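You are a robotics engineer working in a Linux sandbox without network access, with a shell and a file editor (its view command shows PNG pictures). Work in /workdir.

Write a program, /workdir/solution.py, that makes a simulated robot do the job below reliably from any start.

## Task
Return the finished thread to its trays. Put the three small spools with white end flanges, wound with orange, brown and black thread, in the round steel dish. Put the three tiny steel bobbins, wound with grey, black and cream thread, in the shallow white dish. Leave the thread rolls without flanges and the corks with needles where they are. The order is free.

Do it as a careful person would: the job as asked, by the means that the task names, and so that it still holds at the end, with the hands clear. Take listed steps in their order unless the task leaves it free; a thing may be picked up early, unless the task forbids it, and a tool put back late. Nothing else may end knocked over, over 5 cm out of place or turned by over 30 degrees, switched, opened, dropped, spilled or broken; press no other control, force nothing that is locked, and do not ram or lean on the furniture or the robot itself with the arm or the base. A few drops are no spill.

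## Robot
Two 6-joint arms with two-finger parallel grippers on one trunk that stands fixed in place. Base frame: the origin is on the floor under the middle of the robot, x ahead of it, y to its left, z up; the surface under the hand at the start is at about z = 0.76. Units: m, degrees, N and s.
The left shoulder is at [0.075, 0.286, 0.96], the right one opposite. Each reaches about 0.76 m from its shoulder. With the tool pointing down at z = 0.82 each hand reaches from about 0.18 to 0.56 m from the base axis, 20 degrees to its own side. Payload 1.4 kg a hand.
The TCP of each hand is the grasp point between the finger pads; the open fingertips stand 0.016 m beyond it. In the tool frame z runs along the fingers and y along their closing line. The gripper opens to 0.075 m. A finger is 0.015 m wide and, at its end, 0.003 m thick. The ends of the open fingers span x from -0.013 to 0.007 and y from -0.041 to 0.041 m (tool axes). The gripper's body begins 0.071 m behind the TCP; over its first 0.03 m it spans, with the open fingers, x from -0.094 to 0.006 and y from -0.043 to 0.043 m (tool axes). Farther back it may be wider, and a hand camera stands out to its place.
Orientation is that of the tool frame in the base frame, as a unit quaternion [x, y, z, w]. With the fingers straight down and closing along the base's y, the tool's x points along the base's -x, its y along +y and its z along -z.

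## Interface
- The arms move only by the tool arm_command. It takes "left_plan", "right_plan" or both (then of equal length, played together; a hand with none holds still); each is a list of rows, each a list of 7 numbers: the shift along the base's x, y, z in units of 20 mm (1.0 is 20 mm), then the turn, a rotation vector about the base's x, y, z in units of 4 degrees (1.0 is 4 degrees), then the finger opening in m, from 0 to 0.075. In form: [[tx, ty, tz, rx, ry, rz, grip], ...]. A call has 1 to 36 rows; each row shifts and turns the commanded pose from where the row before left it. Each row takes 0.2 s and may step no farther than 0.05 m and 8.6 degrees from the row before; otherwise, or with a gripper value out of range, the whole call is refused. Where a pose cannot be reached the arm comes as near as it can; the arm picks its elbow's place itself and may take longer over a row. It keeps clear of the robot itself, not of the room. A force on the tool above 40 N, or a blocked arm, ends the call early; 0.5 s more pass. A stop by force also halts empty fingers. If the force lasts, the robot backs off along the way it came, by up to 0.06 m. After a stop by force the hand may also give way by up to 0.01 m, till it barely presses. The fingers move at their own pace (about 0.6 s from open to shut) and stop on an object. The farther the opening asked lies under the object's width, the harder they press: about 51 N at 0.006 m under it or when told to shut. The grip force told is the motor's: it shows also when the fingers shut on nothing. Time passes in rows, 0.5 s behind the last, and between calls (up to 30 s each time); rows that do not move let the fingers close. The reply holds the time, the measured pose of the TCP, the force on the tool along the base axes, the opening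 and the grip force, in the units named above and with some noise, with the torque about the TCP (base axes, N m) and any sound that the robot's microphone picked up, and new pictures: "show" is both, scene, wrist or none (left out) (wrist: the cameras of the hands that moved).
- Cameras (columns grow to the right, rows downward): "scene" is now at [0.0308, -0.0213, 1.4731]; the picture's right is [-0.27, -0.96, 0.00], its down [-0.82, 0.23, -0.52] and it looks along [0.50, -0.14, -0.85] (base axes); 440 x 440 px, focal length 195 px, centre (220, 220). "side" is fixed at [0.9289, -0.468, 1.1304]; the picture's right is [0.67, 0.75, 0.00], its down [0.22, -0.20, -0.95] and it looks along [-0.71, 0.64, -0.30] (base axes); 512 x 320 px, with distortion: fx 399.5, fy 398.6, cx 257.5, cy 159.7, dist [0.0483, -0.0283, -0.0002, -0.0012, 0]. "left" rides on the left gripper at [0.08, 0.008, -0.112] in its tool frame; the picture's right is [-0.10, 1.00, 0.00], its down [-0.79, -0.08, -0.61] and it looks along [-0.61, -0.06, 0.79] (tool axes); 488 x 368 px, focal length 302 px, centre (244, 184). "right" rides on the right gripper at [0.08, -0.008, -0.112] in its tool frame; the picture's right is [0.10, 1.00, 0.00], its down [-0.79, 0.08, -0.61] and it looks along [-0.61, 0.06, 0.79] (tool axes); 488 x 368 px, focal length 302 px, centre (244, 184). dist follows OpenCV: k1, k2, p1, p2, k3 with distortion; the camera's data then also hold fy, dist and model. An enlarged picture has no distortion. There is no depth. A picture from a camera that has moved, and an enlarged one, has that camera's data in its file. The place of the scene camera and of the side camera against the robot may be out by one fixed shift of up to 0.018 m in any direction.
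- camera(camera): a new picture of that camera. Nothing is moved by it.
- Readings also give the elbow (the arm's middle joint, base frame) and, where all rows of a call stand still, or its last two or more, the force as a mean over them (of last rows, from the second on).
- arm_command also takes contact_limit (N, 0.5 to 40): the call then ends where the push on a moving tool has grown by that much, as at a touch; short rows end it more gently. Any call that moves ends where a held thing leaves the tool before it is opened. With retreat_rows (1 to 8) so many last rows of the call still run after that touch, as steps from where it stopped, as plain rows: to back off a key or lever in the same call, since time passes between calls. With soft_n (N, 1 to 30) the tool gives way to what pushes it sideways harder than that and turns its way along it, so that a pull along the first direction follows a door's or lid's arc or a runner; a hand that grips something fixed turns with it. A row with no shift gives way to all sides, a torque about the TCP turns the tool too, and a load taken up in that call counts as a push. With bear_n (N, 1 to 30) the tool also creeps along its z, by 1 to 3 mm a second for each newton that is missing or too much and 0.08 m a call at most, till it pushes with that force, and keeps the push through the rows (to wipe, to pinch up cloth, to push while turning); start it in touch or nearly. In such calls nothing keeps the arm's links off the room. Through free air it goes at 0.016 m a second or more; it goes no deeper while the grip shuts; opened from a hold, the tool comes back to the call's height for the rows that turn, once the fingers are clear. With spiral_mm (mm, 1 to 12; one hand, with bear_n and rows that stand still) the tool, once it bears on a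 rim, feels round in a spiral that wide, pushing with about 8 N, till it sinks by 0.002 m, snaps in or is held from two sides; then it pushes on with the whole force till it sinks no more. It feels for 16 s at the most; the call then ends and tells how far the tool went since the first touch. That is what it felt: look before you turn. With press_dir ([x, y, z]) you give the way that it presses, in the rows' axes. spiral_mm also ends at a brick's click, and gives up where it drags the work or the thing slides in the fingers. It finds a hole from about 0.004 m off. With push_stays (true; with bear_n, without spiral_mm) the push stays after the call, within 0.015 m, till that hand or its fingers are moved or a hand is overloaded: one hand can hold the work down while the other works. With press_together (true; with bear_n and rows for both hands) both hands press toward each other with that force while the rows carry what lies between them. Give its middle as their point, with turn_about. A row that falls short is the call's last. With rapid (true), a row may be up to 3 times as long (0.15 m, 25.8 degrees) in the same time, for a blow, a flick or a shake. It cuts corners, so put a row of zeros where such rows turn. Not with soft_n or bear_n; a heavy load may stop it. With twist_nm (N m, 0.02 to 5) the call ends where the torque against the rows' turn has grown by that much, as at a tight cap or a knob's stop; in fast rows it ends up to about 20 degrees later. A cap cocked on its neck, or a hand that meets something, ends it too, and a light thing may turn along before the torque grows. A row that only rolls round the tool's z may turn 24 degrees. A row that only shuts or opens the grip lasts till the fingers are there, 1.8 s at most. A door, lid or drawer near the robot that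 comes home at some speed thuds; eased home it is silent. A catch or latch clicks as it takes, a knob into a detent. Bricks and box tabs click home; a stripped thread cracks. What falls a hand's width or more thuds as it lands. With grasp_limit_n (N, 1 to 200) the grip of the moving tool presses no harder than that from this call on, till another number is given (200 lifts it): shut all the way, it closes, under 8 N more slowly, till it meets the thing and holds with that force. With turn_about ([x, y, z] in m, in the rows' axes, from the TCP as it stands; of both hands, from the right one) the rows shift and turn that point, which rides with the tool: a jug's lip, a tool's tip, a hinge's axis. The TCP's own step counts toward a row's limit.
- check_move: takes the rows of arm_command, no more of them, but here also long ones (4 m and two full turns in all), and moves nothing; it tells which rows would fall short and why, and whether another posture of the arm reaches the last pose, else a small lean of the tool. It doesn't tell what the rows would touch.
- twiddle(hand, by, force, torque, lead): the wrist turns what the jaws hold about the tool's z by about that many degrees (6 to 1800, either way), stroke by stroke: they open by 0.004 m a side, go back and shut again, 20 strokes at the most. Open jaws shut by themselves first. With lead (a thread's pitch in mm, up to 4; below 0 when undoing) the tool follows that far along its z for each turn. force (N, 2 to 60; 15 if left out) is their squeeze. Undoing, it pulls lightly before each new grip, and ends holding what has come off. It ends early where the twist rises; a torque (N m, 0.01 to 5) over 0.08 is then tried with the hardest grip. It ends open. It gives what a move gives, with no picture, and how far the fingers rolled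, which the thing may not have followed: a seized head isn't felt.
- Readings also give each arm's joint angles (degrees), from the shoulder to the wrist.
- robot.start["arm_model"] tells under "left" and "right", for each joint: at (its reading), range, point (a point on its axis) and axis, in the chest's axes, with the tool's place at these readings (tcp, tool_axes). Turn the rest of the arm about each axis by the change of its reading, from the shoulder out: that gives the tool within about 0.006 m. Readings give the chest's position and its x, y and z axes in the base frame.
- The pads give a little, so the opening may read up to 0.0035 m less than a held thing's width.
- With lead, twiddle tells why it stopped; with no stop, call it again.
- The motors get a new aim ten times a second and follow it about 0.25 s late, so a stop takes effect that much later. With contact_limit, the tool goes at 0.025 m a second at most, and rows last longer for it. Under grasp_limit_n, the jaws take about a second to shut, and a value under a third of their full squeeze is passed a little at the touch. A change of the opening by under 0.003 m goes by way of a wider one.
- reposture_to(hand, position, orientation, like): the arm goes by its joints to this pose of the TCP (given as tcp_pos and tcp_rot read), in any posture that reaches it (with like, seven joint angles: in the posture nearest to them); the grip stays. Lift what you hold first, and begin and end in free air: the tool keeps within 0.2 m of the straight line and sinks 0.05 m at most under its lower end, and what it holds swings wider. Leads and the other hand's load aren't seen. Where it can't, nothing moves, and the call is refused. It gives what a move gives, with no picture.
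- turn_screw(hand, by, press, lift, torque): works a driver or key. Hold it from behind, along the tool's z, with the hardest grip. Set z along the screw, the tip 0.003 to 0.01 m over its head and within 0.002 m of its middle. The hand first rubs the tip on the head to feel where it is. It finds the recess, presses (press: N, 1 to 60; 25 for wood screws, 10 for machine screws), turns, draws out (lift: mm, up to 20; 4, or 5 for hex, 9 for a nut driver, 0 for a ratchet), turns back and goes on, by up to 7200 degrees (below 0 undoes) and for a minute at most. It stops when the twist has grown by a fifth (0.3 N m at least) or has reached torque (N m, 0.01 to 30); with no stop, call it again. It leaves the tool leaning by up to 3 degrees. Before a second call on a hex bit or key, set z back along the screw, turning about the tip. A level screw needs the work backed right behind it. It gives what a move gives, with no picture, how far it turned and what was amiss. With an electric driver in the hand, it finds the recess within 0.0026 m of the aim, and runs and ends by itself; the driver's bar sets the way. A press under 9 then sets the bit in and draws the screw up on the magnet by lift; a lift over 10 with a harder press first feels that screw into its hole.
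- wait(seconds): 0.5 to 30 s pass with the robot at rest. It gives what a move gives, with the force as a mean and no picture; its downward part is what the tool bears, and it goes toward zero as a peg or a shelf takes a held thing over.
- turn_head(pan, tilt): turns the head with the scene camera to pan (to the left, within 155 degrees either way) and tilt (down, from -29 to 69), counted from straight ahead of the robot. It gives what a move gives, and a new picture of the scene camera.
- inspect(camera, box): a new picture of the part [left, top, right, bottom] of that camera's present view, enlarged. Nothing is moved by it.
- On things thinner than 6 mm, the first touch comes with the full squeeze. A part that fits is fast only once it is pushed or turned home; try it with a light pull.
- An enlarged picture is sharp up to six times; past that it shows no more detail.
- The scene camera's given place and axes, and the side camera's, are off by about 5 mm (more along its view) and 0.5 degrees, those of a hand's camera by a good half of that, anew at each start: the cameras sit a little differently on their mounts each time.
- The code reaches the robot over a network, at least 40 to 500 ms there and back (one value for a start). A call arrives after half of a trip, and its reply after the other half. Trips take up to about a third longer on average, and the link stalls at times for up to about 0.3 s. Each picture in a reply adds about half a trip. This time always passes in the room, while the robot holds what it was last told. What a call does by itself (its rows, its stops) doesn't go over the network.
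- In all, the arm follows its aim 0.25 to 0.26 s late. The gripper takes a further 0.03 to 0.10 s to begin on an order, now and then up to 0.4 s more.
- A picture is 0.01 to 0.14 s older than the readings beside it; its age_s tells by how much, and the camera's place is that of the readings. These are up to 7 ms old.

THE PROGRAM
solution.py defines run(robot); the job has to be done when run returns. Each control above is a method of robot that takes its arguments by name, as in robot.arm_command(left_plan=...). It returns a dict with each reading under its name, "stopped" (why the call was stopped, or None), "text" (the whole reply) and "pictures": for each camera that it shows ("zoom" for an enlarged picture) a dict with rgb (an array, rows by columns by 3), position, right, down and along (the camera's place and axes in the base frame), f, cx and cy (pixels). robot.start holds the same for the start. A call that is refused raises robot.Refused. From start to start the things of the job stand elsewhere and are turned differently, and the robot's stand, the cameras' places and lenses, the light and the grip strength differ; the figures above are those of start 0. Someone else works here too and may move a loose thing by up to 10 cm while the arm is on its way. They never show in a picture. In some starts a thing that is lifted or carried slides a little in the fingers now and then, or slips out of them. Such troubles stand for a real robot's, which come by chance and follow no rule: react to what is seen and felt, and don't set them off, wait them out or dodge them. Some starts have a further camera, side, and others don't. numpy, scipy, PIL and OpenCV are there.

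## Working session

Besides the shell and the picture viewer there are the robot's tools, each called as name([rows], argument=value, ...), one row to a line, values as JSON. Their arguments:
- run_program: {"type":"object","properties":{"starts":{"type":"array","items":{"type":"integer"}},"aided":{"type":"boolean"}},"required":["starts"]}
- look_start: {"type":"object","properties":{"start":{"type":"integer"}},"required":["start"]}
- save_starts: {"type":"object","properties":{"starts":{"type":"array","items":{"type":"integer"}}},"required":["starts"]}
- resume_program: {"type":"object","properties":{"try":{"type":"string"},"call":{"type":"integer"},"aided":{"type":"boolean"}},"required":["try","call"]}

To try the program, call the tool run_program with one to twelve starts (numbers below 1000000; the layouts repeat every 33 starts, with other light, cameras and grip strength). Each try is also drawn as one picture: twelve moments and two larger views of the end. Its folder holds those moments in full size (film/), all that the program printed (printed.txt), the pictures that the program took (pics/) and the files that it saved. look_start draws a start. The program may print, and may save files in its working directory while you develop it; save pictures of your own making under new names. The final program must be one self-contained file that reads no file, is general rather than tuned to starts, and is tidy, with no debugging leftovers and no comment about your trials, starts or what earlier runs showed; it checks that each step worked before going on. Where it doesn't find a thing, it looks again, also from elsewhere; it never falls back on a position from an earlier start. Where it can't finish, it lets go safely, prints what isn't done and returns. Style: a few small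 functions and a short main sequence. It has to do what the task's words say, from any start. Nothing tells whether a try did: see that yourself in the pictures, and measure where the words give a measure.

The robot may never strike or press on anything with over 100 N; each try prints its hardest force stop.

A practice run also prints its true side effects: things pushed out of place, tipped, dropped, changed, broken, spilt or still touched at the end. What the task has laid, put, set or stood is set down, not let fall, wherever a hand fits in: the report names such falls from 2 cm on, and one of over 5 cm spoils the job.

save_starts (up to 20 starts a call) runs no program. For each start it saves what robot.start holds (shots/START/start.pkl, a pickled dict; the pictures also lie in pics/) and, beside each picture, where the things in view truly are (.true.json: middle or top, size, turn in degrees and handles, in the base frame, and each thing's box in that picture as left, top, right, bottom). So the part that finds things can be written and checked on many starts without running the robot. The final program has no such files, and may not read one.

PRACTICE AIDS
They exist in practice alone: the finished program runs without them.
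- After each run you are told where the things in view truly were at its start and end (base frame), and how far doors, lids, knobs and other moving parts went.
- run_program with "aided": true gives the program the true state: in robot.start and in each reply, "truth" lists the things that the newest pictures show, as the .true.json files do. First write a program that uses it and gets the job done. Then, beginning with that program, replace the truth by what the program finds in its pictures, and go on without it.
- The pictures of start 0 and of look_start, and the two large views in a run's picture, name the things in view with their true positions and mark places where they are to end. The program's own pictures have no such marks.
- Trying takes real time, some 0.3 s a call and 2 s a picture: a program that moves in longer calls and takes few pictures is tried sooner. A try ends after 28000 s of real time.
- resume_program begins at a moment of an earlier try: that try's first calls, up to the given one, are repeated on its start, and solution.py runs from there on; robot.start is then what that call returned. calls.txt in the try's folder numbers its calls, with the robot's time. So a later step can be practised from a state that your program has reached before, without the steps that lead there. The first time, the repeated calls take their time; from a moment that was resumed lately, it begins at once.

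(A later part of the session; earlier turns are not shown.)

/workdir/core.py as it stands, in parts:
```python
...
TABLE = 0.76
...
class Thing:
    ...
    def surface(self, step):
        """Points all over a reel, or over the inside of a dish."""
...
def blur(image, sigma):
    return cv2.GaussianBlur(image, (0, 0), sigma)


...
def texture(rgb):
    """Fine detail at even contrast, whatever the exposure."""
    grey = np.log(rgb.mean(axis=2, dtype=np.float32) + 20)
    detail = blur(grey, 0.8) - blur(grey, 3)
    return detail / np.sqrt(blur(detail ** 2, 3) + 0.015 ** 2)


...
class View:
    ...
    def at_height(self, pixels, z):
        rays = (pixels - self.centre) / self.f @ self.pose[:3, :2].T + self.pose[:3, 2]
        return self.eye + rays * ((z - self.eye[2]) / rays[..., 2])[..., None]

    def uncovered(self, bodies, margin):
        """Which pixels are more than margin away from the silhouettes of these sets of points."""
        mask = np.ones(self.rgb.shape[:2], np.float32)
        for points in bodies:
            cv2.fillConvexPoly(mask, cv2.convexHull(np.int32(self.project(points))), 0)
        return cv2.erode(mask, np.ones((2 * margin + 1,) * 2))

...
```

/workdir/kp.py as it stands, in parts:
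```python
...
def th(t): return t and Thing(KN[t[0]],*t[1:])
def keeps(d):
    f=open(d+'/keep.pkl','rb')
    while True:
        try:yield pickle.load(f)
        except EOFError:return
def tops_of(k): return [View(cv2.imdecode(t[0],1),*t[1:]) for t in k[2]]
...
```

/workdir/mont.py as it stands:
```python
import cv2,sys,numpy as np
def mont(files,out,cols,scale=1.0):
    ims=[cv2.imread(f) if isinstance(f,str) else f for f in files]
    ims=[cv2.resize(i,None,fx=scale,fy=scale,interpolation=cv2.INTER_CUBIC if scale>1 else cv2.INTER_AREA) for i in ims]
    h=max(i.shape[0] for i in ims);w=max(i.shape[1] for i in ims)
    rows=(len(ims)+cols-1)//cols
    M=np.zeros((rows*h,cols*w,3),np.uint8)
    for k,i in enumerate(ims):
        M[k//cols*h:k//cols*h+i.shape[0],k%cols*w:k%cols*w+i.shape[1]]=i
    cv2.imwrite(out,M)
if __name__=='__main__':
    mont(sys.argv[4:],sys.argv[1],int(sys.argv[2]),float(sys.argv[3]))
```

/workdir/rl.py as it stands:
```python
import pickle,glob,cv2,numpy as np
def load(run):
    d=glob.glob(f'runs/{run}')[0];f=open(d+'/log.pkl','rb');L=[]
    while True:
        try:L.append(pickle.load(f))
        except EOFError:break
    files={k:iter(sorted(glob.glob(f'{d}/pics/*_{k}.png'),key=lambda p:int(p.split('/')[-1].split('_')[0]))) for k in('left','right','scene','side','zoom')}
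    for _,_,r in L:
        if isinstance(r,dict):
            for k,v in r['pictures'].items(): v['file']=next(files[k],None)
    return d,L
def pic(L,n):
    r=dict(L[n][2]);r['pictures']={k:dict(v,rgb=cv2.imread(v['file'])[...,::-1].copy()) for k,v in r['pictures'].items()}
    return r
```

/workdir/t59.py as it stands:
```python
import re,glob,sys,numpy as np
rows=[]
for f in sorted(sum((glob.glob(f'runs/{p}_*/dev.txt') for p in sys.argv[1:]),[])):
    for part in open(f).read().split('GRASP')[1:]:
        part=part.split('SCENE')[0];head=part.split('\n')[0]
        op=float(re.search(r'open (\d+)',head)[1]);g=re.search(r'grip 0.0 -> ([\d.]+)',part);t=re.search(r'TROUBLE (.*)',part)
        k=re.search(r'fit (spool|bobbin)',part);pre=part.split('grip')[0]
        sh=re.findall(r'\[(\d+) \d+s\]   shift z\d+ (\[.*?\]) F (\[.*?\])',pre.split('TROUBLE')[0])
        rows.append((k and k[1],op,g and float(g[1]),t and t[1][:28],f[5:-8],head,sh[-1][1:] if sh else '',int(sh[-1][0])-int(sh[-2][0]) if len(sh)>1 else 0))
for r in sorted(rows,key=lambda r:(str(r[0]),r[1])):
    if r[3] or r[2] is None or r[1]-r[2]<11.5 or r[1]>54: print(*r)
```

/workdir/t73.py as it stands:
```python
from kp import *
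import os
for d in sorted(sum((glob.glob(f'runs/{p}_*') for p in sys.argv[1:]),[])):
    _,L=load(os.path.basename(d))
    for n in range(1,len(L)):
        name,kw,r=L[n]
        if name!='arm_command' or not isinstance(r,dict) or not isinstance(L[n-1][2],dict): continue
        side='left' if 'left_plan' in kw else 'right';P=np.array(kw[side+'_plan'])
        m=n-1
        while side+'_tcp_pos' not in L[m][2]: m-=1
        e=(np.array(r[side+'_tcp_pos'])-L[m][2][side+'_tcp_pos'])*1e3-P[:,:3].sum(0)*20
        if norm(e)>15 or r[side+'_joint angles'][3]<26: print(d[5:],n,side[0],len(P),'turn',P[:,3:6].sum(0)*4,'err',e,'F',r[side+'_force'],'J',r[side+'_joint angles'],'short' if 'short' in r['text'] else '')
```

run_program(starts=[337716,959039,322248,360364,392284,329918,795234,193580,98875,902988])

```text
start 337716: the program ran to its end; ended at 628 s after 265 calls; force stops 0; side effects: none; picture: runs/042_start337716/film.png
truly, at the start (base frame, m): thread spool middle [0.382, -0.003, 0.777], turned -96.0 degrees; bobbin dish middle [0.455, 0.13, 0.781], turned -90.0 degrees; thread spool middle [0.526, 0.002, 0.777], turned -94.0 degrees; thread spool middle [0.461, -0.003, 0.777], turned -96.0 degrees; bobbin middle [0.527, -0.106, 0.77], turned -86.0 degrees; button dish middle [0.59, 0.11, 0.772], turned -90.0 degrees; bobbin middle [0.491, -0.104, 0.77], turned -75.0 degrees; bobbin middle [0.451, -0.062, 0.766], turned -109.0 degrees; sewing needle middle [0.346, -0.111, 0.787], turned 56.0 degrees; sewing needle middle [0.341, -0.102, 0.785], turned 57.0 degrees; sewing needle middle [0.344, -0.116, 0.781], turned 56.0 degrees; sewing needle middle [0.339, -0.121, 0.779], turned 57.0 degrees; sewing needle middle [0.345,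 -0.108, 0.78], turned 56.0 degrees; printed needle cork middle [0.295, -0.111, 0.775], turned 64.0 degrees; sewing needle middle [0.344, -0.098, 0.777], turned 57.0 degrees; sewing needle middle [0.339, -0.112, 0.774], turned 57.0 degrees
truly, at the end (base frame, m): thread spool middle [0.426, 0.098, 0.791], turned -131.0 degrees; bobbin dish middle [0.455, 0.13, 0.781], turned -90.0 degrees; thread spool middle [0.489, 0.132, 0.791], turned -109.0 degrees; thread spool middle [0.427, 0.153, 0.791], turned 107.0 degrees; bobbin middle [0.583, 0.123, 0.774], turned -169.0 degrees; button dish middle [0.589, 0.108, 0.772], turned -89.0 degrees; bobbin middle [0.567, 0.109, 0.774], turned -154.0 degrees; bobbin middle [0.612, 0.101, 0.774], turned -169.0 degrees; zip pull middle [0.323, -0.341, 0.765], turned to -0.0 degrees (shut 0.0, open 165.0); bag lining middle [0.384, 0.416, 0.775], its own corners [[0.277, 0.535, 0.774], [0.282, 0.303, 0.774], [0.475, 0.302, 0.776], [0.47, 0.535, 0.776]], 100% lying open; zip slider middle [0.312, -0.341, 0.762], slid to -0.0 (shut 0.0, open 0.312); zip tape middle [0.309, -0.342, 0.762], turned to 0.0 degrees (shut 0.0, open 100.0); zip tape middle [0.369, -0.344, 0.761], turned to 0.0 degrees (shut 0.0, open 100.0); felt-covered pressing board middle [0.38, 0.42, 0.767], turned -90.0 degrees; zip tape middle [0.354, -0.311, 0.763], turned to -0.0 degrees (shut 0.0, open 100.0); zip tape middle [0.286, -0.309, 0.764], turned to 0.0 degrees (shut 0.0, open 100.0)
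truly, parts that move: zip pull turns from 0 (shut) to 165 (open) degrees: -0 at the start, -0 to -0 on the way, -0 at the end; zip slider slides from 0 (shut) to 312 (open) mm: -0 at the start, -0 to -0 on the way, -0 at the end; zip tape turns from 0 (shut) to 100 (open) degrees: 0 at the start, 0 to 0 on the way, 0 at the end; zip tape turns from 0 (shut) to 100 (open) degrees: 0 at the start, 0 to 0 on the way, 0 at the end; zip tape turns from 0 (shut) to 100 (open) degrees: -0 at the start, -0 to -0 on the way, -0 at the end; zip tape turns from 0 (shut) to 100 (open) degrees: 0 at the start, 0 to 0 on the way, 0 at the end; zip tape turns from 0 (shut) to 100 (open) degrees: 0 at the start, 0 to 0 on the way, 0 at the end; zip tape turns from 0 (shut) to 100 (open) degrees: 0 at the start, 0 to 0 on the way, 0 at the end
Done: all spools and bobbins are in their dishes

start 959039: the program ran to its end; ended at 677 s after 289 calls; force stops 0; side effects: none; picture: runs/042_start959039/film.png
truly, at the start (base frame, m): thread spool middle [0.332, 0.047, 0.777], turned -96.0 degrees; bobbin dish middle [0.405, 0.18, 0.781], turned -90.0 degrees; thread spool middle [0.476, 0.052, 0.777], turned -94.0 degrees; thread spool middle [0.411, 0.047, 0.777], turned -96.0 degrees; bobbin middle [0.477, -0.056, 0.77], turned -86.0 degrees; button dish middle [0.54, 0.16, 0.772], turned -90.0 degrees; bobbin middle [0.441, -0.054, 0.77], turned -75.0 degrees; bobbin middle [0.398, -0.056, 0.766], turned 5.0 degrees; sewing needle middle [0.296, -0.061, 0.787], turned 56.0 degrees; sewing needle middle [0.292, -0.052, 0.785], turned 57.0 degrees; sewing needle middle [0.294, -0.066, 0.781], turned 56.0 degrees; sewing needle middle [0.289, -0.071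, 0.779], turned 57.0 degrees; sewing needle middle [0.295, -0.058, 0.78], turned 56.0 degrees; printed needle cork middle [0.245, -0.061, 0.775], turned 64.0 degrees; sewing needle middle [0.294, -0.048, 0.777], turned 57.0 degrees; sewing needle middle [0.289, -0.062, 0.774], turned 57.0 degrees
truly, at the end (base frame, m): thread spool middle [0.389, 0.164, 0.791], turned 42.0 degrees; bobbin dish middle [0.405, 0.18, 0.781], turned -90.0 degrees; thread spool middle [0.402, 0.216, 0.791], turned 99.0 degrees; thread spool middle [0.44, 0.18, 0.791], turned -47.0 degrees; bobbin middle [0.555, 0.173, 0.779], turned -81.0 degrees; button dish middle [0.54, 0.16, 0.772], turned -90.0 degrees; bobbin middle [0.524, 0.149, 0.779], turned -1.0 degrees; bobbin middle [0.529, 0.173, 0.774], turned -25.0 degrees; zip tape middle [0.319, -0.294, 0.761], turned to 0.0 degrees (shut 0.0, open 100.0); bag lining middle [0.334, 0.466, 0.775], its own corners [[0.227, 0.585, 0.774], [0.232, 0.353, 0.774], [0.425, 0.352, 0.776], [0.42, 0.585, 0.776]], 100% lying open; zip tape middle [0.379, -0.302, 0.762], turned to -0.0 degrees (shut 0.0, open 100.0); zip pull middle [0.273, -0.291, 0.765], turned to -0.0 degrees (shut 0.0, open 165.0); felt-covered pressing board middle [0.33, 0.47, 0.767], turned -90.0 degrees; zip slider middle [0.262, -0.291, 0.762], slid to -0.0 (shut 0.0, open 0.312); zip tape middle [0.259, -0.292, 0.762], turned to 0.0 degrees (shut 0.0, open 100.0); stiff leather panel middle [0.26, -0.465, 0.761], turned -87.0 degrees
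truly, parts that move: zip tape turns from 0 (shut) to 100 (open) degrees: 0 at the start, 0 to 0 on the way, 0 at the end; zip tape turns from 0 (shut) to 100 (open) degrees: -0 at the start, -0 to -0 on the way, -0 at the end; zip pull turns from 0 (shut) to 165 (open) degrees: -0 at the start, -0 to -0 on the way, -0 at the end; zip slider slides from 0 (shut) to 312 (open) mm: -0 at the start, -0 to -0 on the way, -0 at the end; zip tape turns from 0 (shut) to 100 (open) degrees: 0 at the start, 0 to 0 on the way, 0 at the end; zip tape turns from 0 (shut) to 100 (open) degrees: 0.8 at the start, 0.8 to 0.8 on the way, 0.8 at the end; zip tape turns from 0 (shut) to 100 (open) degrees: -0 at the start, -0 to -0 on the way, -0 at the end; zip tape turns from 0 (shut) to 100 (open) degrees: -0.2 at the start, -0.2 to -0.2 on the way, -0.2 at the end
Done: all spools and bobbins are in their dishes

start 322248: the program ran to its end; ended at 703 s after 268 calls; force stops 0; side effects: none; picture: runs/042_start322248/film.png
truly, at the start (base frame, m): thread spool middle [0.282, 0.047, 0.777], turned -96.0 degrees; bobbin dish middle [0.355, 0.18, 0.781], turned -90.0 degrees; thread spool middle [0.426, 0.052, 0.777], turned -94.0 degrees; thread spool middle [0.361, 0.047, 0.777], turned -96.0 degrees; bobbin middle [0.427, -0.056, 0.77], turned -86.0 degrees; button dish middle [0.49, 0.16, 0.772], turned -90.0 degrees; bobbin middle [0.391, -0.054, 0.77], turned -75.0 degrees; bobbin middle [0.317, -0.036, 0.766], turned 160.0 degrees; sewing needle middle [0.246, -0.061, 0.787], turned 56.0 degrees; sewing needle middle [0.242, -0.052, 0.785], turned 57.0 degrees; sewing needle middle [0.244, -0.066, 0.781], turned 56.0 degrees; sewing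 needle middle [0.245, -0.058, 0.78], turned 56.0 degrees; sewing needle middle [0.239, -0.071, 0.779], turned 57.0 degrees; sewing needle middle [0.244, -0.048, 0.777], turned 57.0 degrees; sewing needle middle [0.239, -0.062, 0.774], turned 57.0 degrees; sewing needle middle [0.243, -0.053, 0.772], turned 57.0 degrees
truly, at the end (base frame, m): thread spool middle [0.321, 0.182, 0.791], turned -6.0 degrees; bobbin dish middle [0.355, 0.18, 0.781], turned -90.0 degrees; thread spool middle [0.368, 0.214, 0.791], turned -24.0 degrees; thread spool middle [0.362, 0.151, 0.791], turned 27.0 degrees; bobbin middle [0.508, 0.16, 0.778], turned -102.0 degrees; button dish middle [0.49, 0.16, 0.772], turned -90.0 degrees; bobbin middle [0.476, 0.157, 0.778], turned 31.0 degrees; bobbin middle [0.488, 0.14, 0.774], turned 150.0 degrees; zip tape middle [0.329, -0.302, 0.762], turned to -0.0 degrees (shut 0.0, open 100.0); two-way coil zip middle [0.387, -0.31, 0.764], turned -90.0 degrees; zip tape middle [0.269, -0.294, 0.761], turned to 0.0 degrees (shut 0.0, open 100.0); stiff leather panel middle [0.37, -0.465, 0.761], turned -92.0 degrees; fine metal zip middle [0.317, -0.261, 0.764], turned -90.0 degrees; zip pull middle [0.378, -0.269, 0.768], turned to -0.0 degrees (shut 0.0, open 165.0); bag lining middle [0.284, 0.466, 0.775], its own corners [[0.177, 0.585, 0.774], [0.182, 0.353, 0.774], [0.375, 0.352, 0.776], [0.37, 0.585, 0.776]], 100% lying open; zip tape middle [0.378, -0.271, 0.765], turned to -0.1 degrees (shut 0.0, open 100.0)
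truly, parts that move: zip tape turns from 0 (shut) to 100 (open) degrees: -0 at the start, -0 to -0 on the way, -0 at the end; zip tape turns from 0 (shut) to 100 (open) degrees: 0 at the start, 0 to 0 on the way, 0 at the end; zip pull turns from 0 (shut) to 165 (open) degrees: -0 at the start, -0 to -0 on the way, -0 at the end; zip tape turns from 0 (shut) to 100 (open) degrees: -0 at the start, -0.5 to -0 on the way, -0.5 at the end; zip tape turns from 0 (shut) to 100 (open) degrees: -0.1 at the start, -0.1 to -0.1 on the way, -0.1 at the end; zip slider slides from 0 (shut) to 176 (open) mm: 0 at the start, 0 to 0 on the way, 0 at the end; zip tape turns from 0 (shut) to 100 (open) degrees: 0.8 at the start, 0.8 to 0.8 on the way, 0.8 at the end; zip tape turns from 0 (shut) to 100 (open) degrees: -0.2 at the start, -0.2 to -0.2 on the way, -0.2 at the end
Done: all spools and bobbins are in their dishes

start 360364: the program ran to its end; ended at 611 s after 273 calls; force stops 0; side effects: none; picture: runs/042_start360364/film.png
truly, at the start (base frame, m): thread spool middle [0.332, -0.053, 0.777], turned -96.0 degrees; bobbin dish middle [0.405, 0.08, 0.781], turned -90.0 degrees; thread spool middle [0.476, -0.048, 0.777], turned -94.0 degrees; thread spool middle [0.411, -0.053, 0.777], turned -96.0 degrees; bobbin middle [0.477, -0.156, 0.77], turned -86.0 degrees; button dish middle [0.547, 0.071, 0.772], turned -90.0 degrees; bobbin middle [0.441, -0.154, 0.77], turned -75.0 degrees; bobbin middle [0.406, -0.097, 0.766], turned -100.0 degrees; sewing needle middle [0.296, -0.161, 0.787], turned 56.0 degrees; sewing needle middle [0.291, -0.152, 0.785], turned 57.0 degrees; sewing needle middle [0.294, -0.166, 0.781], turned 56.0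 degrees; sewing needle middle [0.295, -0.158, 0.78], turned 56.0 degrees; sewing needle middle [0.289, -0.171, 0.779], turned 57.0 degrees; sewing needle middle [0.294, -0.148, 0.777], turned 57.0 degrees; sewing needle middle [0.289, -0.162, 0.774], turned 57.0 degrees; sewing needle middle [0.293, -0.153, 0.772], turned 57.0 degrees
truly, at the end (base frame, m): thread spool middle [0.376, 0.051, 0.791], turned -134.0 degrees; bobbin dish middle [0.405, 0.08, 0.781], turned -90.0 degrees; thread spool middle [0.442, 0.071, 0.791], turned -170.0 degrees; thread spool middle [0.381, 0.108, 0.791], turned -82.0 degrees; bobbin middle [0.563, 0.088, 0.779], turned -84.0 degrees; button dish middle [0.547, 0.071, 0.772], turned -90.0 degrees; bobbin middle [0.532, 0.065, 0.779], turned 150.0 degrees; bobbin middle [0.558, 0.055, 0.774], turned -178.0 degrees; bag lining middle [0.334, 0.366, 0.775], its own corners [[0.227, 0.485, 0.774], [0.232, 0.253, 0.774], [0.425, 0.252, 0.776], [0.42, 0.485, 0.776]], 100% lying open; felt-covered pressing board middle [0.33, 0.37, 0.767], turned -90.0 degrees; zip tape middle [0.304, -0.361, 0.763], turned to -0.0 degrees (shut 0.0, open 100.0); zip tape middle [0.362, -0.343, 0.762], turned to -0.0 degrees (shut 0.0, open 100.0); fine metal zip middle [0.367, -0.361, 0.764], turned -90.0 degrees; zip tape middle [0.346, -0.328, 0.761], turned to -0.0 degrees (shut 0.0, open 100.0); zip tape middle [0.301, -0.339, 0.762], turned to 0.0 degrees (shut 0.0, open 100.0); zip tape middle [0.319, -0.394, 0.761], turned to 0.0 degrees (shut 0.0, open 100.0)
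truly, parts that move: zip tape turns from 0 (shut) to 100 (open) degrees: -0 at the start, -0 to -0 on the way, -0 at the end; zip tape turns from 0 (shut) to 100 (open) degrees: 0 at the start, 0 to 0 on the way, 0 at the end; zip tape turns from 0 (shut) to 100 (open) degrees: 0 at the start, 0 to 0 on the way, 0 at the end; zip tape turns from 0 (shut) to 100 (open) degrees: -0 at the start, -0 to -0 on the way, -0 at the end; zip tape turns from 0 (shut) to 100 (open) degrees: -0 at the start, -0 to -0 on the way, -0 at the end; zip tape turns from 0 (shut) to 100 (open) degrees: -0.5 at the start, -0.5 to -0.5 on the way, -0.5 at the end; zip tape turns from 0 (shut) to 100 (open) degrees: 0 at the start, 0 to 0 on the way, 0 at the end; zip tape turns from 0 (shut) to 100 (open) degrees: -0 at the start, -0 to -0 on the way, -0 at the end
Done: all spools and bobbins are in their dishes

start 392284: the program ran to its end; ended at 618 s after 272 calls; force stops 0; side effects: none; picture: runs/042_start392284/film.png
truly, at the start (base frame, m): thread spool middle [0.332, -0.003, 0.777], turned -96.0 degrees; bobbin dish middle [0.405, 0.13, 0.781], turned -90.0 degrees; thread spool middle [0.476, 0.002, 0.777], turned -94.0 degrees; thread spool middle [0.411, -0.003, 0.777], turned -96.0 degrees; bobbin middle [0.477, -0.106, 0.77], turned -86.0 degrees; button dish middle [0.54, 0.11, 0.772], turned -90.0 degrees; bobbin middle [0.441, -0.104, 0.77], turned -75.0 degrees; bobbin middle [0.393, -0.1, 0.766], turned -79.0 degrees; sewing needle middle [0.296, -0.111, 0.787], turned 56.0 degrees; sewing needle middle [0.291, -0.102, 0.785], turned 57.0 degrees; sewing needle middle [0.294, -0.116, 0.781], turned 56.0 degrees; sewing needle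 middle [0.289, -0.121, 0.779], turned 57.0 degrees; sewing needle middle [0.295, -0.108, 0.78], turned 56.0 degrees; sewing needle middle [0.289, -0.112, 0.774], turned 57.0 degrees; sewing needle middle [0.294, -0.098, 0.777], turned 57.0 degrees; sewing needle middle [0.293, -0.103, 0.772], turned 57.0 degrees
truly, at the end (base frame, m): thread spool middle [0.383, 0.103, 0.791], turned -126.0 degrees; bobbin dish middle [0.405, 0.13, 0.781], turned -90.0 degrees; thread spool middle [0.399, 0.164, 0.791], turned -170.0 degrees; thread spool middle [0.437, 0.114, 0.791], turned 71.0 degrees; bobbin middle [0.517, 0.1, 0.774], turned -5.0 degrees; button dish middle [0.54, 0.11, 0.772], turned -90.0 degrees; bobbin middle [0.551, 0.088, 0.774], turned -75.0 degrees; bobbin middle [0.525, 0.129, 0.774], turned -11.0 degrees; bag lining middle [0.334, 0.416, 0.775], its own corners [[0.227, 0.535, 0.774], [0.232, 0.303, 0.774], [0.425, 0.302, 0.776], [0.42, 0.535, 0.776]], 100% lying open; felt-covered pressing board middle [0.33, 0.42, 0.767], turned -90.0 degrees; zip tape middle [0.319, -0.344, 0.761], turned to 0.0 degrees (shut 0.0, open 100.0); zip tape middle [0.304, -0.311, 0.763], turned to -0.0 degrees (shut 0.0, open 100.0); zip pull middle [0.273, -0.341, 0.765], turned to -0.0 degrees (shut 0.0, open 165.0); fine metal zip middle [0.367, -0.311, 0.764], turned -90.0 degrees; zip tape middle [0.379, -0.352, 0.762], turned to -0.0 degrees (shut 0.0, open 100.0); zip tape middle [0.301, -0.289, 0.762], turned to 0.0 degrees (shut 0.0, open 100.0)
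truly, parts that move: zip tape turns from 0 (shut) to 100 (open) degrees: 0 at the start, 0 to 0 on the way, 0 at the end; zip tape turns from 0 (shut) to 100 (open) degrees: -0 at the start, -0 to -0 on the way, -0 at the end; zip pull turns from 0 (shut) to 165 (open) degrees: -0 at the start, -0 to -0 on the way, -0 at the end; zip tape turns from 0 (shut) to 100 (open) degrees: -0 at the start, -0 to -0 on the way, -0 at the end; zip tape turns from 0 (shut) to 100 (open) degrees: 0 at the start, 0 to 0 on the way, 0 at the end; zip slider slides from 0 (shut) to 312 (open) mm: -0 at the start, -0 to -0 on the way, -0 at the end; zip tape turns from 0 (shut) to 100 (open) degrees: 0 at the start, 0 to 0 on the way, 0 at the end; zip tape turns from 0 (shut) to 100 (open) degrees: -0 at the start, -0 to -0 on the way, -0 at the end
Done: all spools and bobbins are in their dishes

start 329918: the program ran to its end; ended at 614 s after 267 calls; force stops 0; side effects: none; picture: runs/042_start329918/film.png
truly, at the start (base frame, m): thread spool middle [0.332, -0.003, 0.777], turned -96.0 degrees; bobbin dish middle [0.405, 0.13, 0.781], turned -90.0 degrees; thread spool middle [0.476, 0.002, 0.777], turned -94.0 degrees; thread spool middle [0.411, -0.003, 0.777], turned -96.0 degrees; bobbin middle [0.477, -0.106, 0.77], turned -86.0 degrees; button dish middle [0.54, 0.11, 0.772], turned -90.0 degrees; bobbin middle [0.441, -0.104, 0.77], turned -75.0 degrees; bobbin middle [0.366, -0.084, 0.766], turned -24.0 degrees; sewing needle middle [0.296, -0.111, 0.787], turned 56.0 degrees; sewing needle middle [0.294, -0.116, 0.781], turned 56.0 degrees; sewing needle middle [0.291, -0.102, 0.785], turned 57.0 degrees; sewing needle middle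 [0.289, -0.121, 0.779], turned 57.0 degrees; sewing needle middle [0.295, -0.108, 0.78], turned 56.0 degrees; sewing needle middle [0.289, -0.112, 0.774], turned 57.0 degrees; sewing needle middle [0.294, -0.098, 0.777], turned 57.0 degrees; printed needle cork middle [0.245, -0.111, 0.775], turned 64.0 degrees
truly, at the end (base frame, m): thread spool middle [0.373, 0.16, 0.791], turned 139.0 degrees; bobbin dish middle [0.405, 0.13, 0.781], turned -90.0 degrees; thread spool middle [0.401, 0.095, 0.791], turned -78.0 degrees; thread spool middle [0.428, 0.153, 0.791], turned 73.0 degrees; bobbin middle [0.547, 0.086, 0.774], turned 60.0 degrees; button dish middle [0.54, 0.11, 0.772], turned -90.0 degrees; bobbin middle [0.524, 0.123, 0.779], turned -117.0 degrees; bobbin middle [0.552, 0.124, 0.774], turned 136.0 degrees; bag lining middle [0.334, 0.416, 0.775], its own corners [[0.227, 0.535, 0.774], [0.232, 0.303, 0.774], [0.425, 0.302, 0.776], [0.42, 0.535, 0.776]], 100% lying open; felt-covered pressing board middle [0.33, 0.42, 0.767], turned -90.0 degrees; zip tape middle [0.319, -0.344, 0.761], turned to 0.0 degrees (shut 0.0, open 100.0); zip tape middle [0.379, -0.352, 0.762], turned to -0.0 degrees (shut 0.0, open 100.0); zip pull middle [0.273, -0.341, 0.765], turned to -0.0 degrees (shut 0.0, open 165.0); zip tape middle [0.304, -0.311, 0.763], turned to -0.0 degrees (shut 0.0, open 100.0); fine metal zip middle [0.367, -0.311, 0.764], turned -90.0 degrees; zip tape middle [0.259, -0.342, 0.762], turned to 0.0 degrees (shut 0.0, open 100.0)
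truly, parts that move: zip tape turns from 0 (shut) to 100 (open) degrees: 0 at the start, 0 to 0 on the way, 0 at the end; zip tape turns from 0 (shut) to 100 (open) degrees: -0 at the start, -0 to -0 on the way, -0 at the end; zip pull turns from 0 (shut) to 165 (open) degrees: -0 at the start, -0 to -0 on the way, -0 at the end; zip tape turns from 0 (shut) to 100 (open) degrees: -0 at the start, -0 to -0 on the way, -0 at the end; zip slider slides from 0 (shut) to 312 (open) mm: -0 at the start, -0 to -0 on the way, -0 at the end; zip tape turns from 0 (shut) to 100 (open) degrees: 0 at the start, -0.5 to 0 on the way, -0.5 at the end; zip tape turns from 0 (shut) to 100 (open) degrees: 0 at the start, 0 to 0 on the way, 0 at the end; zip tape turns from 0 (shut) to 100 (open) degrees: -0 at the start, -0 to -0 on the way, -0 at the end
Done: all spools and bobbins are in their dishes

start 795234: the program ran to its end; ended at 603 s after 268 calls; force stops 0; side effects: none; picture: runs/042_start795234/film.png
truly, at the start (base frame, m): thread spool middle [0.382, -0.053, 0.777], turned -96.0 degrees; bobbin dish middle [0.455, 0.08, 0.781], turned -90.0 degrees; thread spool middle [0.526, -0.048, 0.777], turned -94.0 degrees; thread spool middle [0.461, -0.053, 0.777], turned -96.0 degrees; bobbin middle [0.527, -0.156, 0.77], turned -86.0 degrees; button dish middle [0.59, 0.06, 0.772], turned -90.0 degrees; bobbin middle [0.491, -0.154, 0.77], turned -75.0 degrees; bobbin middle [0.419, -0.139, 0.766], turned 147.0 degrees; sewing needle middle [0.346, -0.161, 0.787], turned 56.0 degrees; sewing needle middle [0.341, -0.152, 0.785], turned 57.0 degrees; sewing needle middle [0.344, -0.166, 0.781], turned 56.0 degrees; sewing needle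 middle [0.345, -0.158, 0.78], turned 56.0 degrees; sewing needle middle [0.339, -0.171, 0.779], turned 57.0 degrees; printed needle cork middle [0.295, -0.161, 0.775], turned 64.0 degrees; linen thread roll middle [0.302, -0.112, 0.777], turned -102.0 degrees; sewing needle middle [0.344, -0.148, 0.777], turned 57.0 degrees
truly, at the end (base frame, m): thread spool middle [0.443, 0.095, 0.791], turned -56.0 degrees; bobbin dish middle [0.455, 0.08, 0.781], turned -90.0 degrees; thread spool middle [0.498, 0.086, 0.791], turned -169.0 degrees; thread spool middle [0.459, 0.054, 0.791], turned -148.0 degrees; bobbin middle [0.578, 0.075, 0.774], turned -161.0 degrees; button dish middle [0.59, 0.06, 0.772], turned -90.0 degrees; bobbin middle [0.568, 0.047, 0.774], turned -151.0 degrees; bobbin middle [0.602, 0.045, 0.774], turned 155.0 degrees; bag lining middle [0.384, 0.366, 0.775], its own corners [[0.277, 0.485, 0.774], [0.282, 0.253, 0.774], [0.475, 0.252, 0.776], [0.47, 0.485, 0.776]], 100% lying open; zip tape middle [0.354, -0.361, 0.763], turned to -0.0 degrees (shut 0.0, open 100.0); zip tape middle [0.351, -0.339, 0.762], turned to 0.0 degrees (shut 0.0, open 100.0); zip pull middle [0.323, -0.391, 0.765], turned to -0.0 degrees (shut 0.0, open 165.0); felt-covered pressing board middle [0.38, 0.37, 0.767], turned -90.0 degrees; zip tape middle [0.34, -0.323, 0.761], turned to 0.1 degrees (shut 0.0, open 100.0); zip slider middle [0.312, -0.391, 0.762], slid to -0.0 (shut 0.0, open 0.312); zip tape middle [0.309, -0.392, 0.762], turned to 0.0 degrees (shut 0.0, open 100.0)
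truly, parts that move: zip pull turns from 0 (shut) to 165 (open) degrees: -0 at the start, -0 to -0 on the way, -0 at the end; zip tape turns from 0 (shut) to 100 (open) degrees: -0 at the start, -0 to -0 on the way, -0 at the end; zip slider slides from 0 (shut) to 312 (open) mm: -0 at the start, -0 to -0 on the way, -0 at the end; zip tape turns from 0 (shut) to 100 (open) degrees: 0 at the start, 0 to 0 on the way, 0 at the end; zip tape turns from 0 (shut) to 100 (open) degrees: 0 at the start, 0 to 0 on the way, 0 at the end; zip tape turns from 0 (shut) to 100 (open) degrees: 0 at the start, 0 to 0 on the way, 0 at the end; zip tape turns from 0 (shut) to 100 (open) degrees: -0 at the start, -0.5 to 0.8 on the way, -0.5 at the end; zip tape turns from 0 (shut) to 100 (open) degrees: -0 at the start, -0 to -0 on the way, -0 at the end
Done: all spools and bobbins are in their dishes

start 193580: the program ran to its end; ended at 606 s after 261 calls; force stops 0; side effects: none; picture: runs/042_start193580/film.png
truly, at the start (base frame, m): thread spool middle [0.282, -0.053, 0.777], turned -96.0 degrees; bobbin dish middle [0.355, 0.08, 0.781], turned -90.0 degrees; thread spool middle [0.426, -0.048, 0.777], turned -94.0 degrees; thread spool middle [0.361, -0.053, 0.777], turned -96.0 degrees; bobbin middle [0.427, -0.156, 0.77], turned -86.0 degrees; button dish middle [0.49, 0.06, 0.772], turned -90.0 degrees; bobbin middle [0.391, -0.154, 0.77], turned -75.0 degrees; bobbin middle [0.309, -0.156, 0.766], turned -48.0 degrees; sewing needle middle [0.246, -0.161, 0.787], turned 56.0 degrees; zip pull middle [0.362, -0.212, 0.766], turned to -0.0 degrees (shut 0.0, open 165.0); zip tape middle [0.295, -0.227, 0.762], turned to 0.6 degrees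 (shut 0.0, open 100.0); zip tape middle [0.351, -0.23, 0.762], turned to -0.7 degrees (shut 0.0, open 100.0); zip tape middle [0.302, -0.247, 0.761], turned to -0.0 degrees (shut 0.0, open 100.0); sewing needle middle [0.244, -0.166, 0.781], turned 56.0 degrees; zip tape middle [0.32, -0.189, 0.762], turned to -0.5 degrees (shut 0.0, open 100.0); antique brass zip middle [0.363, -0.248, 0.761], turned -90.0 degrees
truly, at the end (base frame, m): thread spool middle [0.321, 0.082, 0.791], turned 6.0 degrees; bobbin dish middle [0.355, 0.08, 0.781], turned -90.0 degrees; thread spool middle [0.382, 0.063, 0.791], turned -132.0 degrees; thread spool middle [0.365, 0.112, 0.791], turned -78.0 degrees; bobbin middle [0.478, 0.077, 0.778], turned -109.0 degrees; button dish middle [0.49, 0.06, 0.772], turned -90.0 degrees; bobbin middle [0.476, 0.046, 0.779], turned 111.0 degrees; bobbin middle [0.502, 0.044, 0.774], turned -104.0 degrees; bag lining middle [0.284, 0.366, 0.775], its own corners [[0.177, 0.485, 0.774], [0.182, 0.253, 0.774], [0.375, 0.252, 0.776], [0.37, 0.485, 0.776]], 100% lying open; fine metal zip middle [0.317, -0.361, 0.764], turned -90.0 degrees; felt-covered pressing board middle [0.28, 0.37, 0.767], turned -90.0 degrees; zip tape middle [0.312, -0.343, 0.762], turned to -0.0 degrees (shut 0.0, open 100.0); zip pull middle [0.378, -0.369, 0.768], turned to -0.0 degrees (shut 0.0, open 165.0); zip tape middle [0.329, -0.402, 0.762], turned to -0.0 degrees (shut 0.0, open 100.0); zip tape middle [0.378, -0.371, 0.765], turned to -0.1 degrees (shut 0.0, open 100.0); long two-way metal zip middle [0.352, -0.332, 0.761], turned -90.0 degrees
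truly, parts that move: zip pull turns from 0 (shut) to 165 (open) degrees: -0 at the start, -0 to -0 on the way, -0 at the end; zip tape turns from 0 (shut) to 100 (open) degrees: 0.6 at the start, 0.6 to 0.6 on the way, 0.6 at the end; zip tape turns from 0 (shut) to 100 (open) degrees: -0.7 at the start, -0.7 to -0.7 on the way, -0.7 at the end; zip tape turns from 0 (shut) to 100 (open) degrees: -0 at the start, -0 to -0 on the way, -0 at the end; zip tape turns from 0 (shut) to 100 (open) degrees: -0.5 at the start, -0.5 to -0.5 on the way, -0.5 at the end; zip tape turns from 0 (shut) to 100 (open) degrees: -0 at the start, -0 to -0 on the way, -0 at the end; zip tape turns from 0 (shut) to 100 (open) degrees: -0 at the start, -0 to -0 on the way, -0 at the end; zip tape turns from 0 (shut) to 100 (open) degrees: -0.1 at the start, -0.1 to -0.1 on the way, -0.1 at the end
Done: all spools and bobbins are in their dishes

start 98875: the program ran to its end; ended at 601 s after 268 calls; force stops 0; side effects: none; picture: runs/042_start98875/film.png
truly, at the start (base frame, m): thread spool middle [0.332, -0.053, 0.777], turned -96.0 degrees; bobbin dish middle [0.405, 0.08, 0.781], turned -90.0 degrees; thread spool middle [0.476, -0.048, 0.777], turned -94.0 degrees; thread spool middle [0.411, -0.053, 0.777], turned -96.0 degrees; bobbin middle [0.477, -0.156, 0.77], turned -86.0 degrees; button dish middle [0.54, 0.06, 0.772], turned -90.0 degrees; bobbin middle [0.441, -0.154, 0.77], turned -75.0 degrees; bobbin middle [0.378, -0.148, 0.766], turned 92.0 degrees; sewing needle middle [0.296, -0.161, 0.787], turned 56.0 degrees; sewing needle middle [0.294, -0.166, 0.781], turned 56.0 degrees; sewing needle middle [0.291, -0.152, 0.785],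 turned 57.0 degrees; sewing needle middle [0.289, -0.171, 0.779], turned 57.0 degrees; sewing needle middle [0.295, -0.158, 0.78], turned 56.0 degrees; sewing needle middle [0.289, -0.162, 0.774], turned 57.0 degrees; zip tape middle [0.345, -0.227, 0.762], turned to 0.6 degrees (shut 0.0, open 100.0); sewing needle middle [0.294, -0.148, 0.777], turned 57.0 degrees
truly, at the end (base frame, m): thread spool middle [0.38, 0.048, 0.791], turned -132.0 degrees; bobbin dish middle [0.405, 0.08, 0.781], turned -90.0 degrees; thread spool middle [0.38, 0.102, 0.791], turned -144.0 degrees; thread spool middle [0.433, 0.068, 0.791], turned 75.0 degrees; bobbin middle [0.538, 0.081, 0.779], turned -99.0 degrees; button dish middle [0.54, 0.06, 0.772], turned -90.0 degrees; bobbin middle [0.533, 0.048, 0.779], turned 100.0 degrees; bobbin middle [0.553, 0.047, 0.774], turned 106.0 degrees; bag lining middle [0.334, 0.366, 0.775], its own corners [[0.227, 0.485, 0.774], [0.232, 0.253, 0.774], [0.425, 0.252, 0.776], [0.42, 0.485, 0.776]], 100% lying open; felt-covered pressing board middle [0.33, 0.37, 0.767], turned -90.0 degrees; zip tape middle [0.304, -0.361, 0.763], turned to -0.0 degrees (shut 0.0, open 100.0); zip tape middle [0.301, -0.339, 0.762], turned to 0.0 degrees (shut 0.0, open 100.0); zip tape middle [0.319, -0.394, 0.761], turned to 0.0 degrees (shut 0.0, open 100.0); fine metal zip middle [0.367, -0.361, 0.764], turned -90.0 degrees; zip tape middle [0.362, -0.343, 0.762], turned to -0.0 degrees (shut 0.0, open 100.0); zip tape middle [0.346, -0.328, 0.761], turned to -0.0 degrees (shut 0.0, open 100.0)
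truly, parts that move: zip tape turns from 0 (shut) to 100 (open) degrees: 0.6 at the start, -0.5 to 0.8 on the way, -0.5 at the end; zip tape turns from 0 (shut) to 100 (open) degrees: -0 at the start, -0 to -0 on the way, -0 at the end; zip tape turns from 0 (shut) to 100 (open) degrees: 0 at the start, 0 to 0 on the way, 0 at the end; zip tape turns from 0 (shut) to 100 (open) degrees: 0 at the start, 0 to 0 on the way, 0 at the end; zip tape turns from 0 (shut) to 100 (open) degrees: -0 at the start, -0 to -0 on the way, -0 at the end; zip tape turns from 0 (shut) to 100 (open) degrees: -0 at the start, -0 to -0 on the way, -0 at the end; zip tape turns from 0 (shut) to 100 (open) degrees: -0.5 at the start, -0.5 to -0.5 on the way, -0.5 at the end; zip tape turns from 0 (shut) to 100 (open) degrees: 0.8 at the start, 0.8 to 0.8 on the way, 0.8 at the end
Done: all spools and bobbins are in their dishes

start 902988: the program ran to its end; ended at 619 s after 266 calls; force stops 0; side effects: none; picture: runs/042_start902988/film.png
truly, at the start (base frame, m): thread spool middle [0.332, -0.003, 0.777], turned -96.0 degrees; bobbin dish middle [0.405, 0.13, 0.781], turned -90.0 degrees; thread spool middle [0.476, 0.002, 0.777], turned -94.0 degrees; thread spool middle [0.411, -0.003, 0.777], turned -96.0 degrees; bobbin middle [0.477, -0.106, 0.77], turned -86.0 degrees; button dish middle [0.54, 0.11, 0.772], turned -90.0 degrees; bobbin middle [0.441, -0.104, 0.77], turned -75.0 degrees; bobbin middle [0.406, -0.079, 0.766], turned -9.0 degrees; sewing needle middle [0.296, -0.111, 0.787], turned 56.0 degrees; sewing needle middle [0.291, -0.102, 0.785], turned 57.0 degrees; sewing needle middle [0.294, -0.116, 0.781], turned 56.0 degrees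; sewing needle middle [0.289, -0.121, 0.779], turned 57.0 degrees; sewing needle middle [0.295, -0.108, 0.78], turned 56.0 degrees; sewing needle middle [0.289, -0.112, 0.774], turned 57.0 degrees; sewing needle middle [0.294, -0.098, 0.777], turned 57.0 degrees; sewing needle middle [0.293, -0.103, 0.772], turned 57.0 degrees
truly, at the end (base frame, m): thread spool middle [0.394, 0.159, 0.791], turned -69.0 degrees; bobbin dish middle [0.405, 0.13, 0.781], turned -90.0 degrees; thread spool middle [0.436, 0.118, 0.791], turned -116.0 degrees; thread spool middle [0.384, 0.105, 0.791], turned -175.0 degrees; bobbin middle [0.553, 0.095, 0.774], turned -119.0 degrees; button dish middle [0.54, 0.11, 0.772], turned -90.0 degrees; bobbin middle [0.528, 0.116, 0.779], turned 3.0 degrees; bobbin middle [0.527, 0.096, 0.774], turned 54.0 degrees; zip tape middle [0.319, -0.344, 0.761], turned to 0.0 degrees (shut 0.0, open 100.0); zip pull middle [0.273, -0.341, 0.765], turned to -0.0 degrees (shut 0.0, open 165.0); zip tape middle [0.304, -0.311, 0.763], turned to -0.0 degrees (shut 0.0, open 100.0); zip tape middle [0.379, -0.352, 0.762], turned to -0.0 degrees (shut 0.0, open 100.0); bag lining middle [0.334, 0.416, 0.775], its own corners [[0.227, 0.535, 0.774], [0.232, 0.303, 0.774], [0.425, 0.302, 0.776], [0.42, 0.535, 0.776]], 100% lying open; fine metal zip middle [0.367, -0.311, 0.764], turned -90.0 degrees; zip tape middle [0.259, -0.342, 0.762], turned to 0.0 degrees (shut 0.0, open 100.0); zip tape middle [0.301, -0.289, 0.762], turned to 0.0 degrees (shut 0.0, open 100.0)
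truly, parts that move: zip tape turns from 0 (shut) to 100 (open) degrees: 0 at the start, 0 to 0 on the way, 0 at the end; zip tape turns from 0 (shut) to 100 (open) degrees: -0 at the start, -0 to -0 on the way, -0 at the end; zip pull turns from 0 (shut) to 165 (open) degrees: -0 at the start, -0 to -0 on the way, -0 at the end; zip tape turns from 0 (shut) to 100 (open) degrees: -0 at the start, -0 to -0 on the way, -0 at the end; zip slider slides from 0 (shut) to 312 (open) mm: -0 at the start, -0 to -0 on the way, -0 at the end; zip tape turns from 0 (shut) to 100 (open) degrees: 0 at the start, 0 to 0.8 on the way, 0.8 at the end; zip tape turns from 0 (shut) to 100 (open) degrees: 0 at the start, 0 to 0 on the way, 0 at the end; zip tape turns from 0 (shut) to 100 (open) degrees: -0 at the start, -0 to -0 on the way, -0 at the end
Done: all spools and bobbins are in their dishes
```

```bash
cd /workdir; python3 -c "print(360364%33)"; grep SCENE runs/042_start360364/dev.txt | cut -c1-100; grep -c SCENE runs/042*/dev.txt; grep -h -E "TROUBLE|NOTE|REFUSED" runs/042*/dev.txt | cut -c1-200; grep SCENE runs/042_start959039/dev.txt | tail -3 | cut -c1-420; python3 t73.py 042 | tail -15; python3 t59.py 042 | tail -64 | cut -c1-170
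```

```text
4
[20 13s] SCENE (40, 58) st[403.4  73.9  21. ]U 0.66 | wh[546.4  63.4  12. ]U 0.90 | sp[408.5 -58.9  
[61 116s] SCENE (40, 58) st[403.3  73.9  21.1]U 0.64 | wh[546.5  63.4  12. ]U 0.90 | sp[408.4 -58.9 
[102 212s] SCENE (40, 58) st[403.4  74.1  21. ]U 0.67 | wh[546.4  63.4  12. ]U 0.90 | sp[379.7 101.6
[146 316s] SCENE (40, 58) st[403.6  74.2  21. ]U 0.65 | wh[546.4  63.3  12. ]U 0.90 | sp[379.6 101.8
[187 409s] SCENE (40, 58) st[403.5  74.   21. ]U 0.66 | wh[546.3  63.3  12. ]U 0.85 | sp[379.6 101.7
[231 515s] SCENE (40, 58) st[403.7  74.2  21. ]U 0.67 | wh[546.4  63.4  12. ]U 0.83 | sp[379.7 101.8
[273 610s] SCENE (40, 58) st[403.5  74.1  21. ]U 0.66 | wh[546.3  63.3  12. ]U 0.80 | sp[379.7 101.8
runs/042_start193580/dev.txt:7
runs/042_start322248/dev.txt:7
runs/042_start329918/dev.txt:7
runs/042_start337716/dev.txt:7
runs/042_start360364/dev.txt:7
runs/042_start392284/dev.txt:7
runs/042_start795234/dev.txt:7
runs/042_start902988/dev.txt:7
runs/042_start959039/dev.txt:8
runs/042_start98875/dev.txt:7
[228 546s] SCENE (40, 58) st[406.7 172.   21. ]U 0.72 | wh[542.5 150.4  12. ]U 0.74 | sp[441.2 171.3  31. ]37/0 21.49 | sp[404.2 207.7  31. ]7/0 14.29 | sp[391.5 155.1  31. ]130/0 10.24 | bo[530.4 163.4  14. ]U 17.92 | bo[476.7 -64.9  10.4]2/0 10.82 | bo[523.1 141.8  18.9]92/0 4.91
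[271 652s] SCENE (40, 58) st[406.8 172.   21. ]U 0.71 | wh[542.4 150.3  12. ]U 0.68 | sp[441.2 171.3  31. ]37/0 20.10 | sp[404.3 207.8  31. ]7/0 14.00 | sp[391.5 155.1  31. ]130/0 10.28 | sp[444.3 210.8  31. ]2/0 6.92 | bo[556.1 163.9  18.9]8/0 17.55 | bo[530.4 163.6  14. ]U 14.70
[289 674s] SCENE (-40, 58) st[405.5 172.   21. ]U 0.71 | wh[541.2 150.5  12. ]U 0.70 | sp[440.2 171.4  31. ]37/0 21.87 | sp[403.3 208.7  31. ]8/0 14.49 | sp[391.3 154.3  31. ]127/0 9.36 | bo[554.8 163.9  18.9]7/0 17.86 | bo[529.1 163.7  14. ]U 8.57 | bo[521.6 141.9  18.9]94/0 7.08
spool 55.0 33.4 None 042_start322248  left [426.8  58.8  23.2  -7.2  -3.4 -16.3] open 55 cost 4.0 ('[ 0.5  0.6 -0.1]', '[0.5, -1.3, -0.4]') 1
spool 57.0 33.4 None 042_start902988  left [475.1  -1.7  21.6  -8.2  -0.2 -25.8] open 57 cost 4.5 ('[ 0.1 -0.2 -1.9]', '[-3.9, 2.7, -0.1]') 0
spool 59.0 33.6 None 042_start193580  right [421.7 -45.9  23.1 -13.6  -2.5 -16.6] open 59 cost 2.9 ('[-1.6 -0.  -1.1]', '[-5.1, -3.6, 0.7]') 0
spool 60.0 33.7 None 042_start392284  left [481.8  -5.7  22.1 -14.3   0.6 -23.1] open 60 cost 3.1 ('[-0.8  0.6 -1. ]', '[-2.9, 1.7, -0.1]') 1
spool 64.0 51.4 None 042_start193580  right [281.  -53.9  25.   81.3   0.    0. ] open 64 cost 4.8 ('[-0.8  0.   0.3]', '[0.0, -0.1, -0.6]') 0
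spool 64.0 50.8 None 042_start98875  right [337.8 -54.2  24.9  83.2   0.2  -2.3] open 64 cost 4.6 ('[-0.3  0.4 -0.3]', '[0.4, 0.2, -0.8]') 0
spool 65.0 51.1 None 042_start322248  left [286.8  55.7  25.3 -98.1  -2.1 -11.1] open 65 cost 5.1 ('[-0.9  1.  -0.4]', '[-0.6, 1.8, -0.3]') 0
spool 65.0 33.7 None 042_start337716  left [529.1   1.1  23.3 -20.1  -2.2 -28.3] open 65 cost 8.7 ('[ 0.2 -1.2  0.1]', '[-4.5, 3.4, -0.1]') 0
spool 65.0 50.8 None 042_start360364  right [329.2 -61.2  25.   82.7   0.3  -0.5] open 65 cost 4.6 ('[-0.3 -0.6 -0.7]', '[1.5, 1.9, -1.0]') 0
spool 65.0 50.9 None 042_start795234  left [380.6 -56.6  24.4 -97.7   0.  -14. ] open 65 cost 4.6 ('[ 1.1 -0.9 -0.9]', '[2.2, -1.4, -0.9]') 0
spool 65.0 50.8 None 042_start902988  left [334.9  -5.4  24.4 -96.4  -0.5 -13.1] open 65 cost 4.5 ('[-1.1  0.6  0.6]', '[-3.2, 3.8, 0.4]') 0
spool 65.0 50.9 None 042_start959039  left [334.1  40.8  25.1 -97.7   0.3   3. ] open 65 cost 4.6 ('[-1.1 -0.6 -4.3]', '[-0.4, 1.3, 0.2]') 1
spool 66.0 51.1 None 042_start329918  left [333.5   8.6  24.7 -96.3  -0.6  -6.5] open 66 cost 4.6 ('[-1.   0.4  0.4]', '[0.4, 0.2, 0.3]') 0
spool 66.0 50.7 None 042_start337716  left [388.9  -4.3  24.8 -97.2  -0.1  -4.6] open 66 cost 5.2 ('[-0.5 -0.2  0. ]', '[-2.6, 2.5, 0.1]') 0
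spool 66.0 50.9 None 042_start392284  right [340.1 -13.9  25.   83.1   0.1   0.9] open 66 cost 4.6 ('[0.8 0.9 1.5]', '[-0.7, -1.1, -0.3]') 0
```

```bash
cd /workdir && cat faults.py; cat > t91.py <<'E'
from kp import *
import glob
for d in sorted(sum([glob.glob('runs/%s*'%a) for a in sys.argv[1:]],[])):
    S=[k for k in keeps(d) if k[0]=='scene']
    a=tops_of(S[0])[0]
    last=[k for k in S if np.allclose(k[2][0][1],S[0][2][0][1],atol=.003)][-1]
    b=tops_of(last)[0]
    ch=blur((texture(a.rgb)-texture(b.rgb))**2,6)>.9
    ch&=a.uncovered([th(t).surface(.005) for t in S[0][3]],25)>0
    lab,n=ndimage.label(ch)
    o=[]
    for i in range(1,n+1):
        p=np.argwhere(lab==i)
        if len(p)>700:o.append('%d@%s'%(len(p),np.int32(a.at_height(p.mean(0)[::-1],TABLE)[:2]*1e3)))
    print(d[5:],*o)
E
python3 t91.py 033 034 042 021 020
```

```text
# ================================================================ DEV FAULTS (practice of the recovery paths)
_F = dict(rng=None, carries=0, picks=0, puts=0)
_travel, _pick, _put, _run2 = Hand.travel, pick_up, put_down, run
def _travel_f(h, room, goal):
    if h.load:
        _F['carries'] += 1
        if _F['carries'] in _F['drops']:
            part = _F['rng'].uniform(0, 0.8)
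            _travel(h, room, np.r_[(h.pose + part * (goal - h.pose))[:2], goal[2], h.pose[3:]])
            _say('FAULT drop', h.load.kind.name, _p(h.pose)); print('FAULT drop', h.load.kind.name, _p(h.pose))
            h.reading = h.robot.arm_command(**{h.side + '_plan': [[0, 0, 0, 0, 0, 0, min(0.075, h.width + 0.012)]] * 3})
    _travel(h, room, goal)
Hand.travel = _travel_f
def _away():
    a = _F['rng'].uniform(0, 6.28)
    return _F['rng'].uniform(0.02, 0.08) * np.array([np.cos(a), np.sin(a), 0])
def pick_up(hand, scene, room, grasp):
    _F['picks'] += 1
    if _F['picks'] == _F['ghost']:
        d = _away(); _say('FAULT ghost', d * 1e3); print('FAULT ghost', d * 1e3)
        grasp = replace(grasp, thing=replace(grasp.thing, centre=grasp.thing.centre + d), pose=grasp.pose + np.pad(d, (0, 3)))
    _pick(hand, scene, room, grasp)
def put_down(hand, scene, room, release):
    _F['puts'] += 1
    if _F['puts'] == _F['dish']:
        d = _away(); d[0] = -abs(d[0]); _say('FAULT dish', d * 1e3); print('FAULT dish', d * 1e3)
        release = replace(release, thing=replace(release.thing, centre=release.thing.centre + d), pose=release.pose + np.pad(d, (0, 3)))
    if _F['puts'] == _F['sticky']:
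        hand.sticky = True; print('FAULT sticky'); raise Trouble('FAULT sticky')
    _put(hand, scene, room, release)
def run(robot):
    rng = _F['rng'] = np.random.default_rng(int(robot.start['pictures']['scene']['rgb'].sum()))
    _F.update(drops=[rng.integers(1, 5), rng.integers(6, 9)], ghost=rng.integers(1, 8), dish=rng.integers(1, 8), sticky=rng.integers(5, 14))
    _run2(robot)
020_start252939 2518@[ 392 -131]
020_start265222 4149@[357  -4]
020_start44593
020_start469625 5702@[ 334 -188]
020_start486691
020_start549334
020_start583767
020_start611033
020_start798089
020_start839014
021_start114064 1081@[ 258 -137]
021_start150728
021_start187396 705@[528 -58]
021_start249788
021_start40749
021_start693746
021_start77390
021_start816786
021_start836053
021_start981622 1055@[178 358]
033_start121314
033_start214215 7854@[ 413 -200]
033_start249788 2686@[ 668 -317]
033_start333720 769@[173 365]
033_start463244
033_start614914
033_start707747
033_start745092
033_start795724
033_start943088 6156@[ 370 -198]
034_start143928
034_start224038
034_start248950 763@[173 365]
034_start372965
034_start550098 961@[179 358]
034_start631966
034_start68480
034_start780197
034_start789514
034_start857723
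042_start193580
042_start322248
042_start329918
042_start337716
042_start360364
042_start392284
042_start795234
042_start902988 945@[177 360]
042_start959039
042_start98875
```

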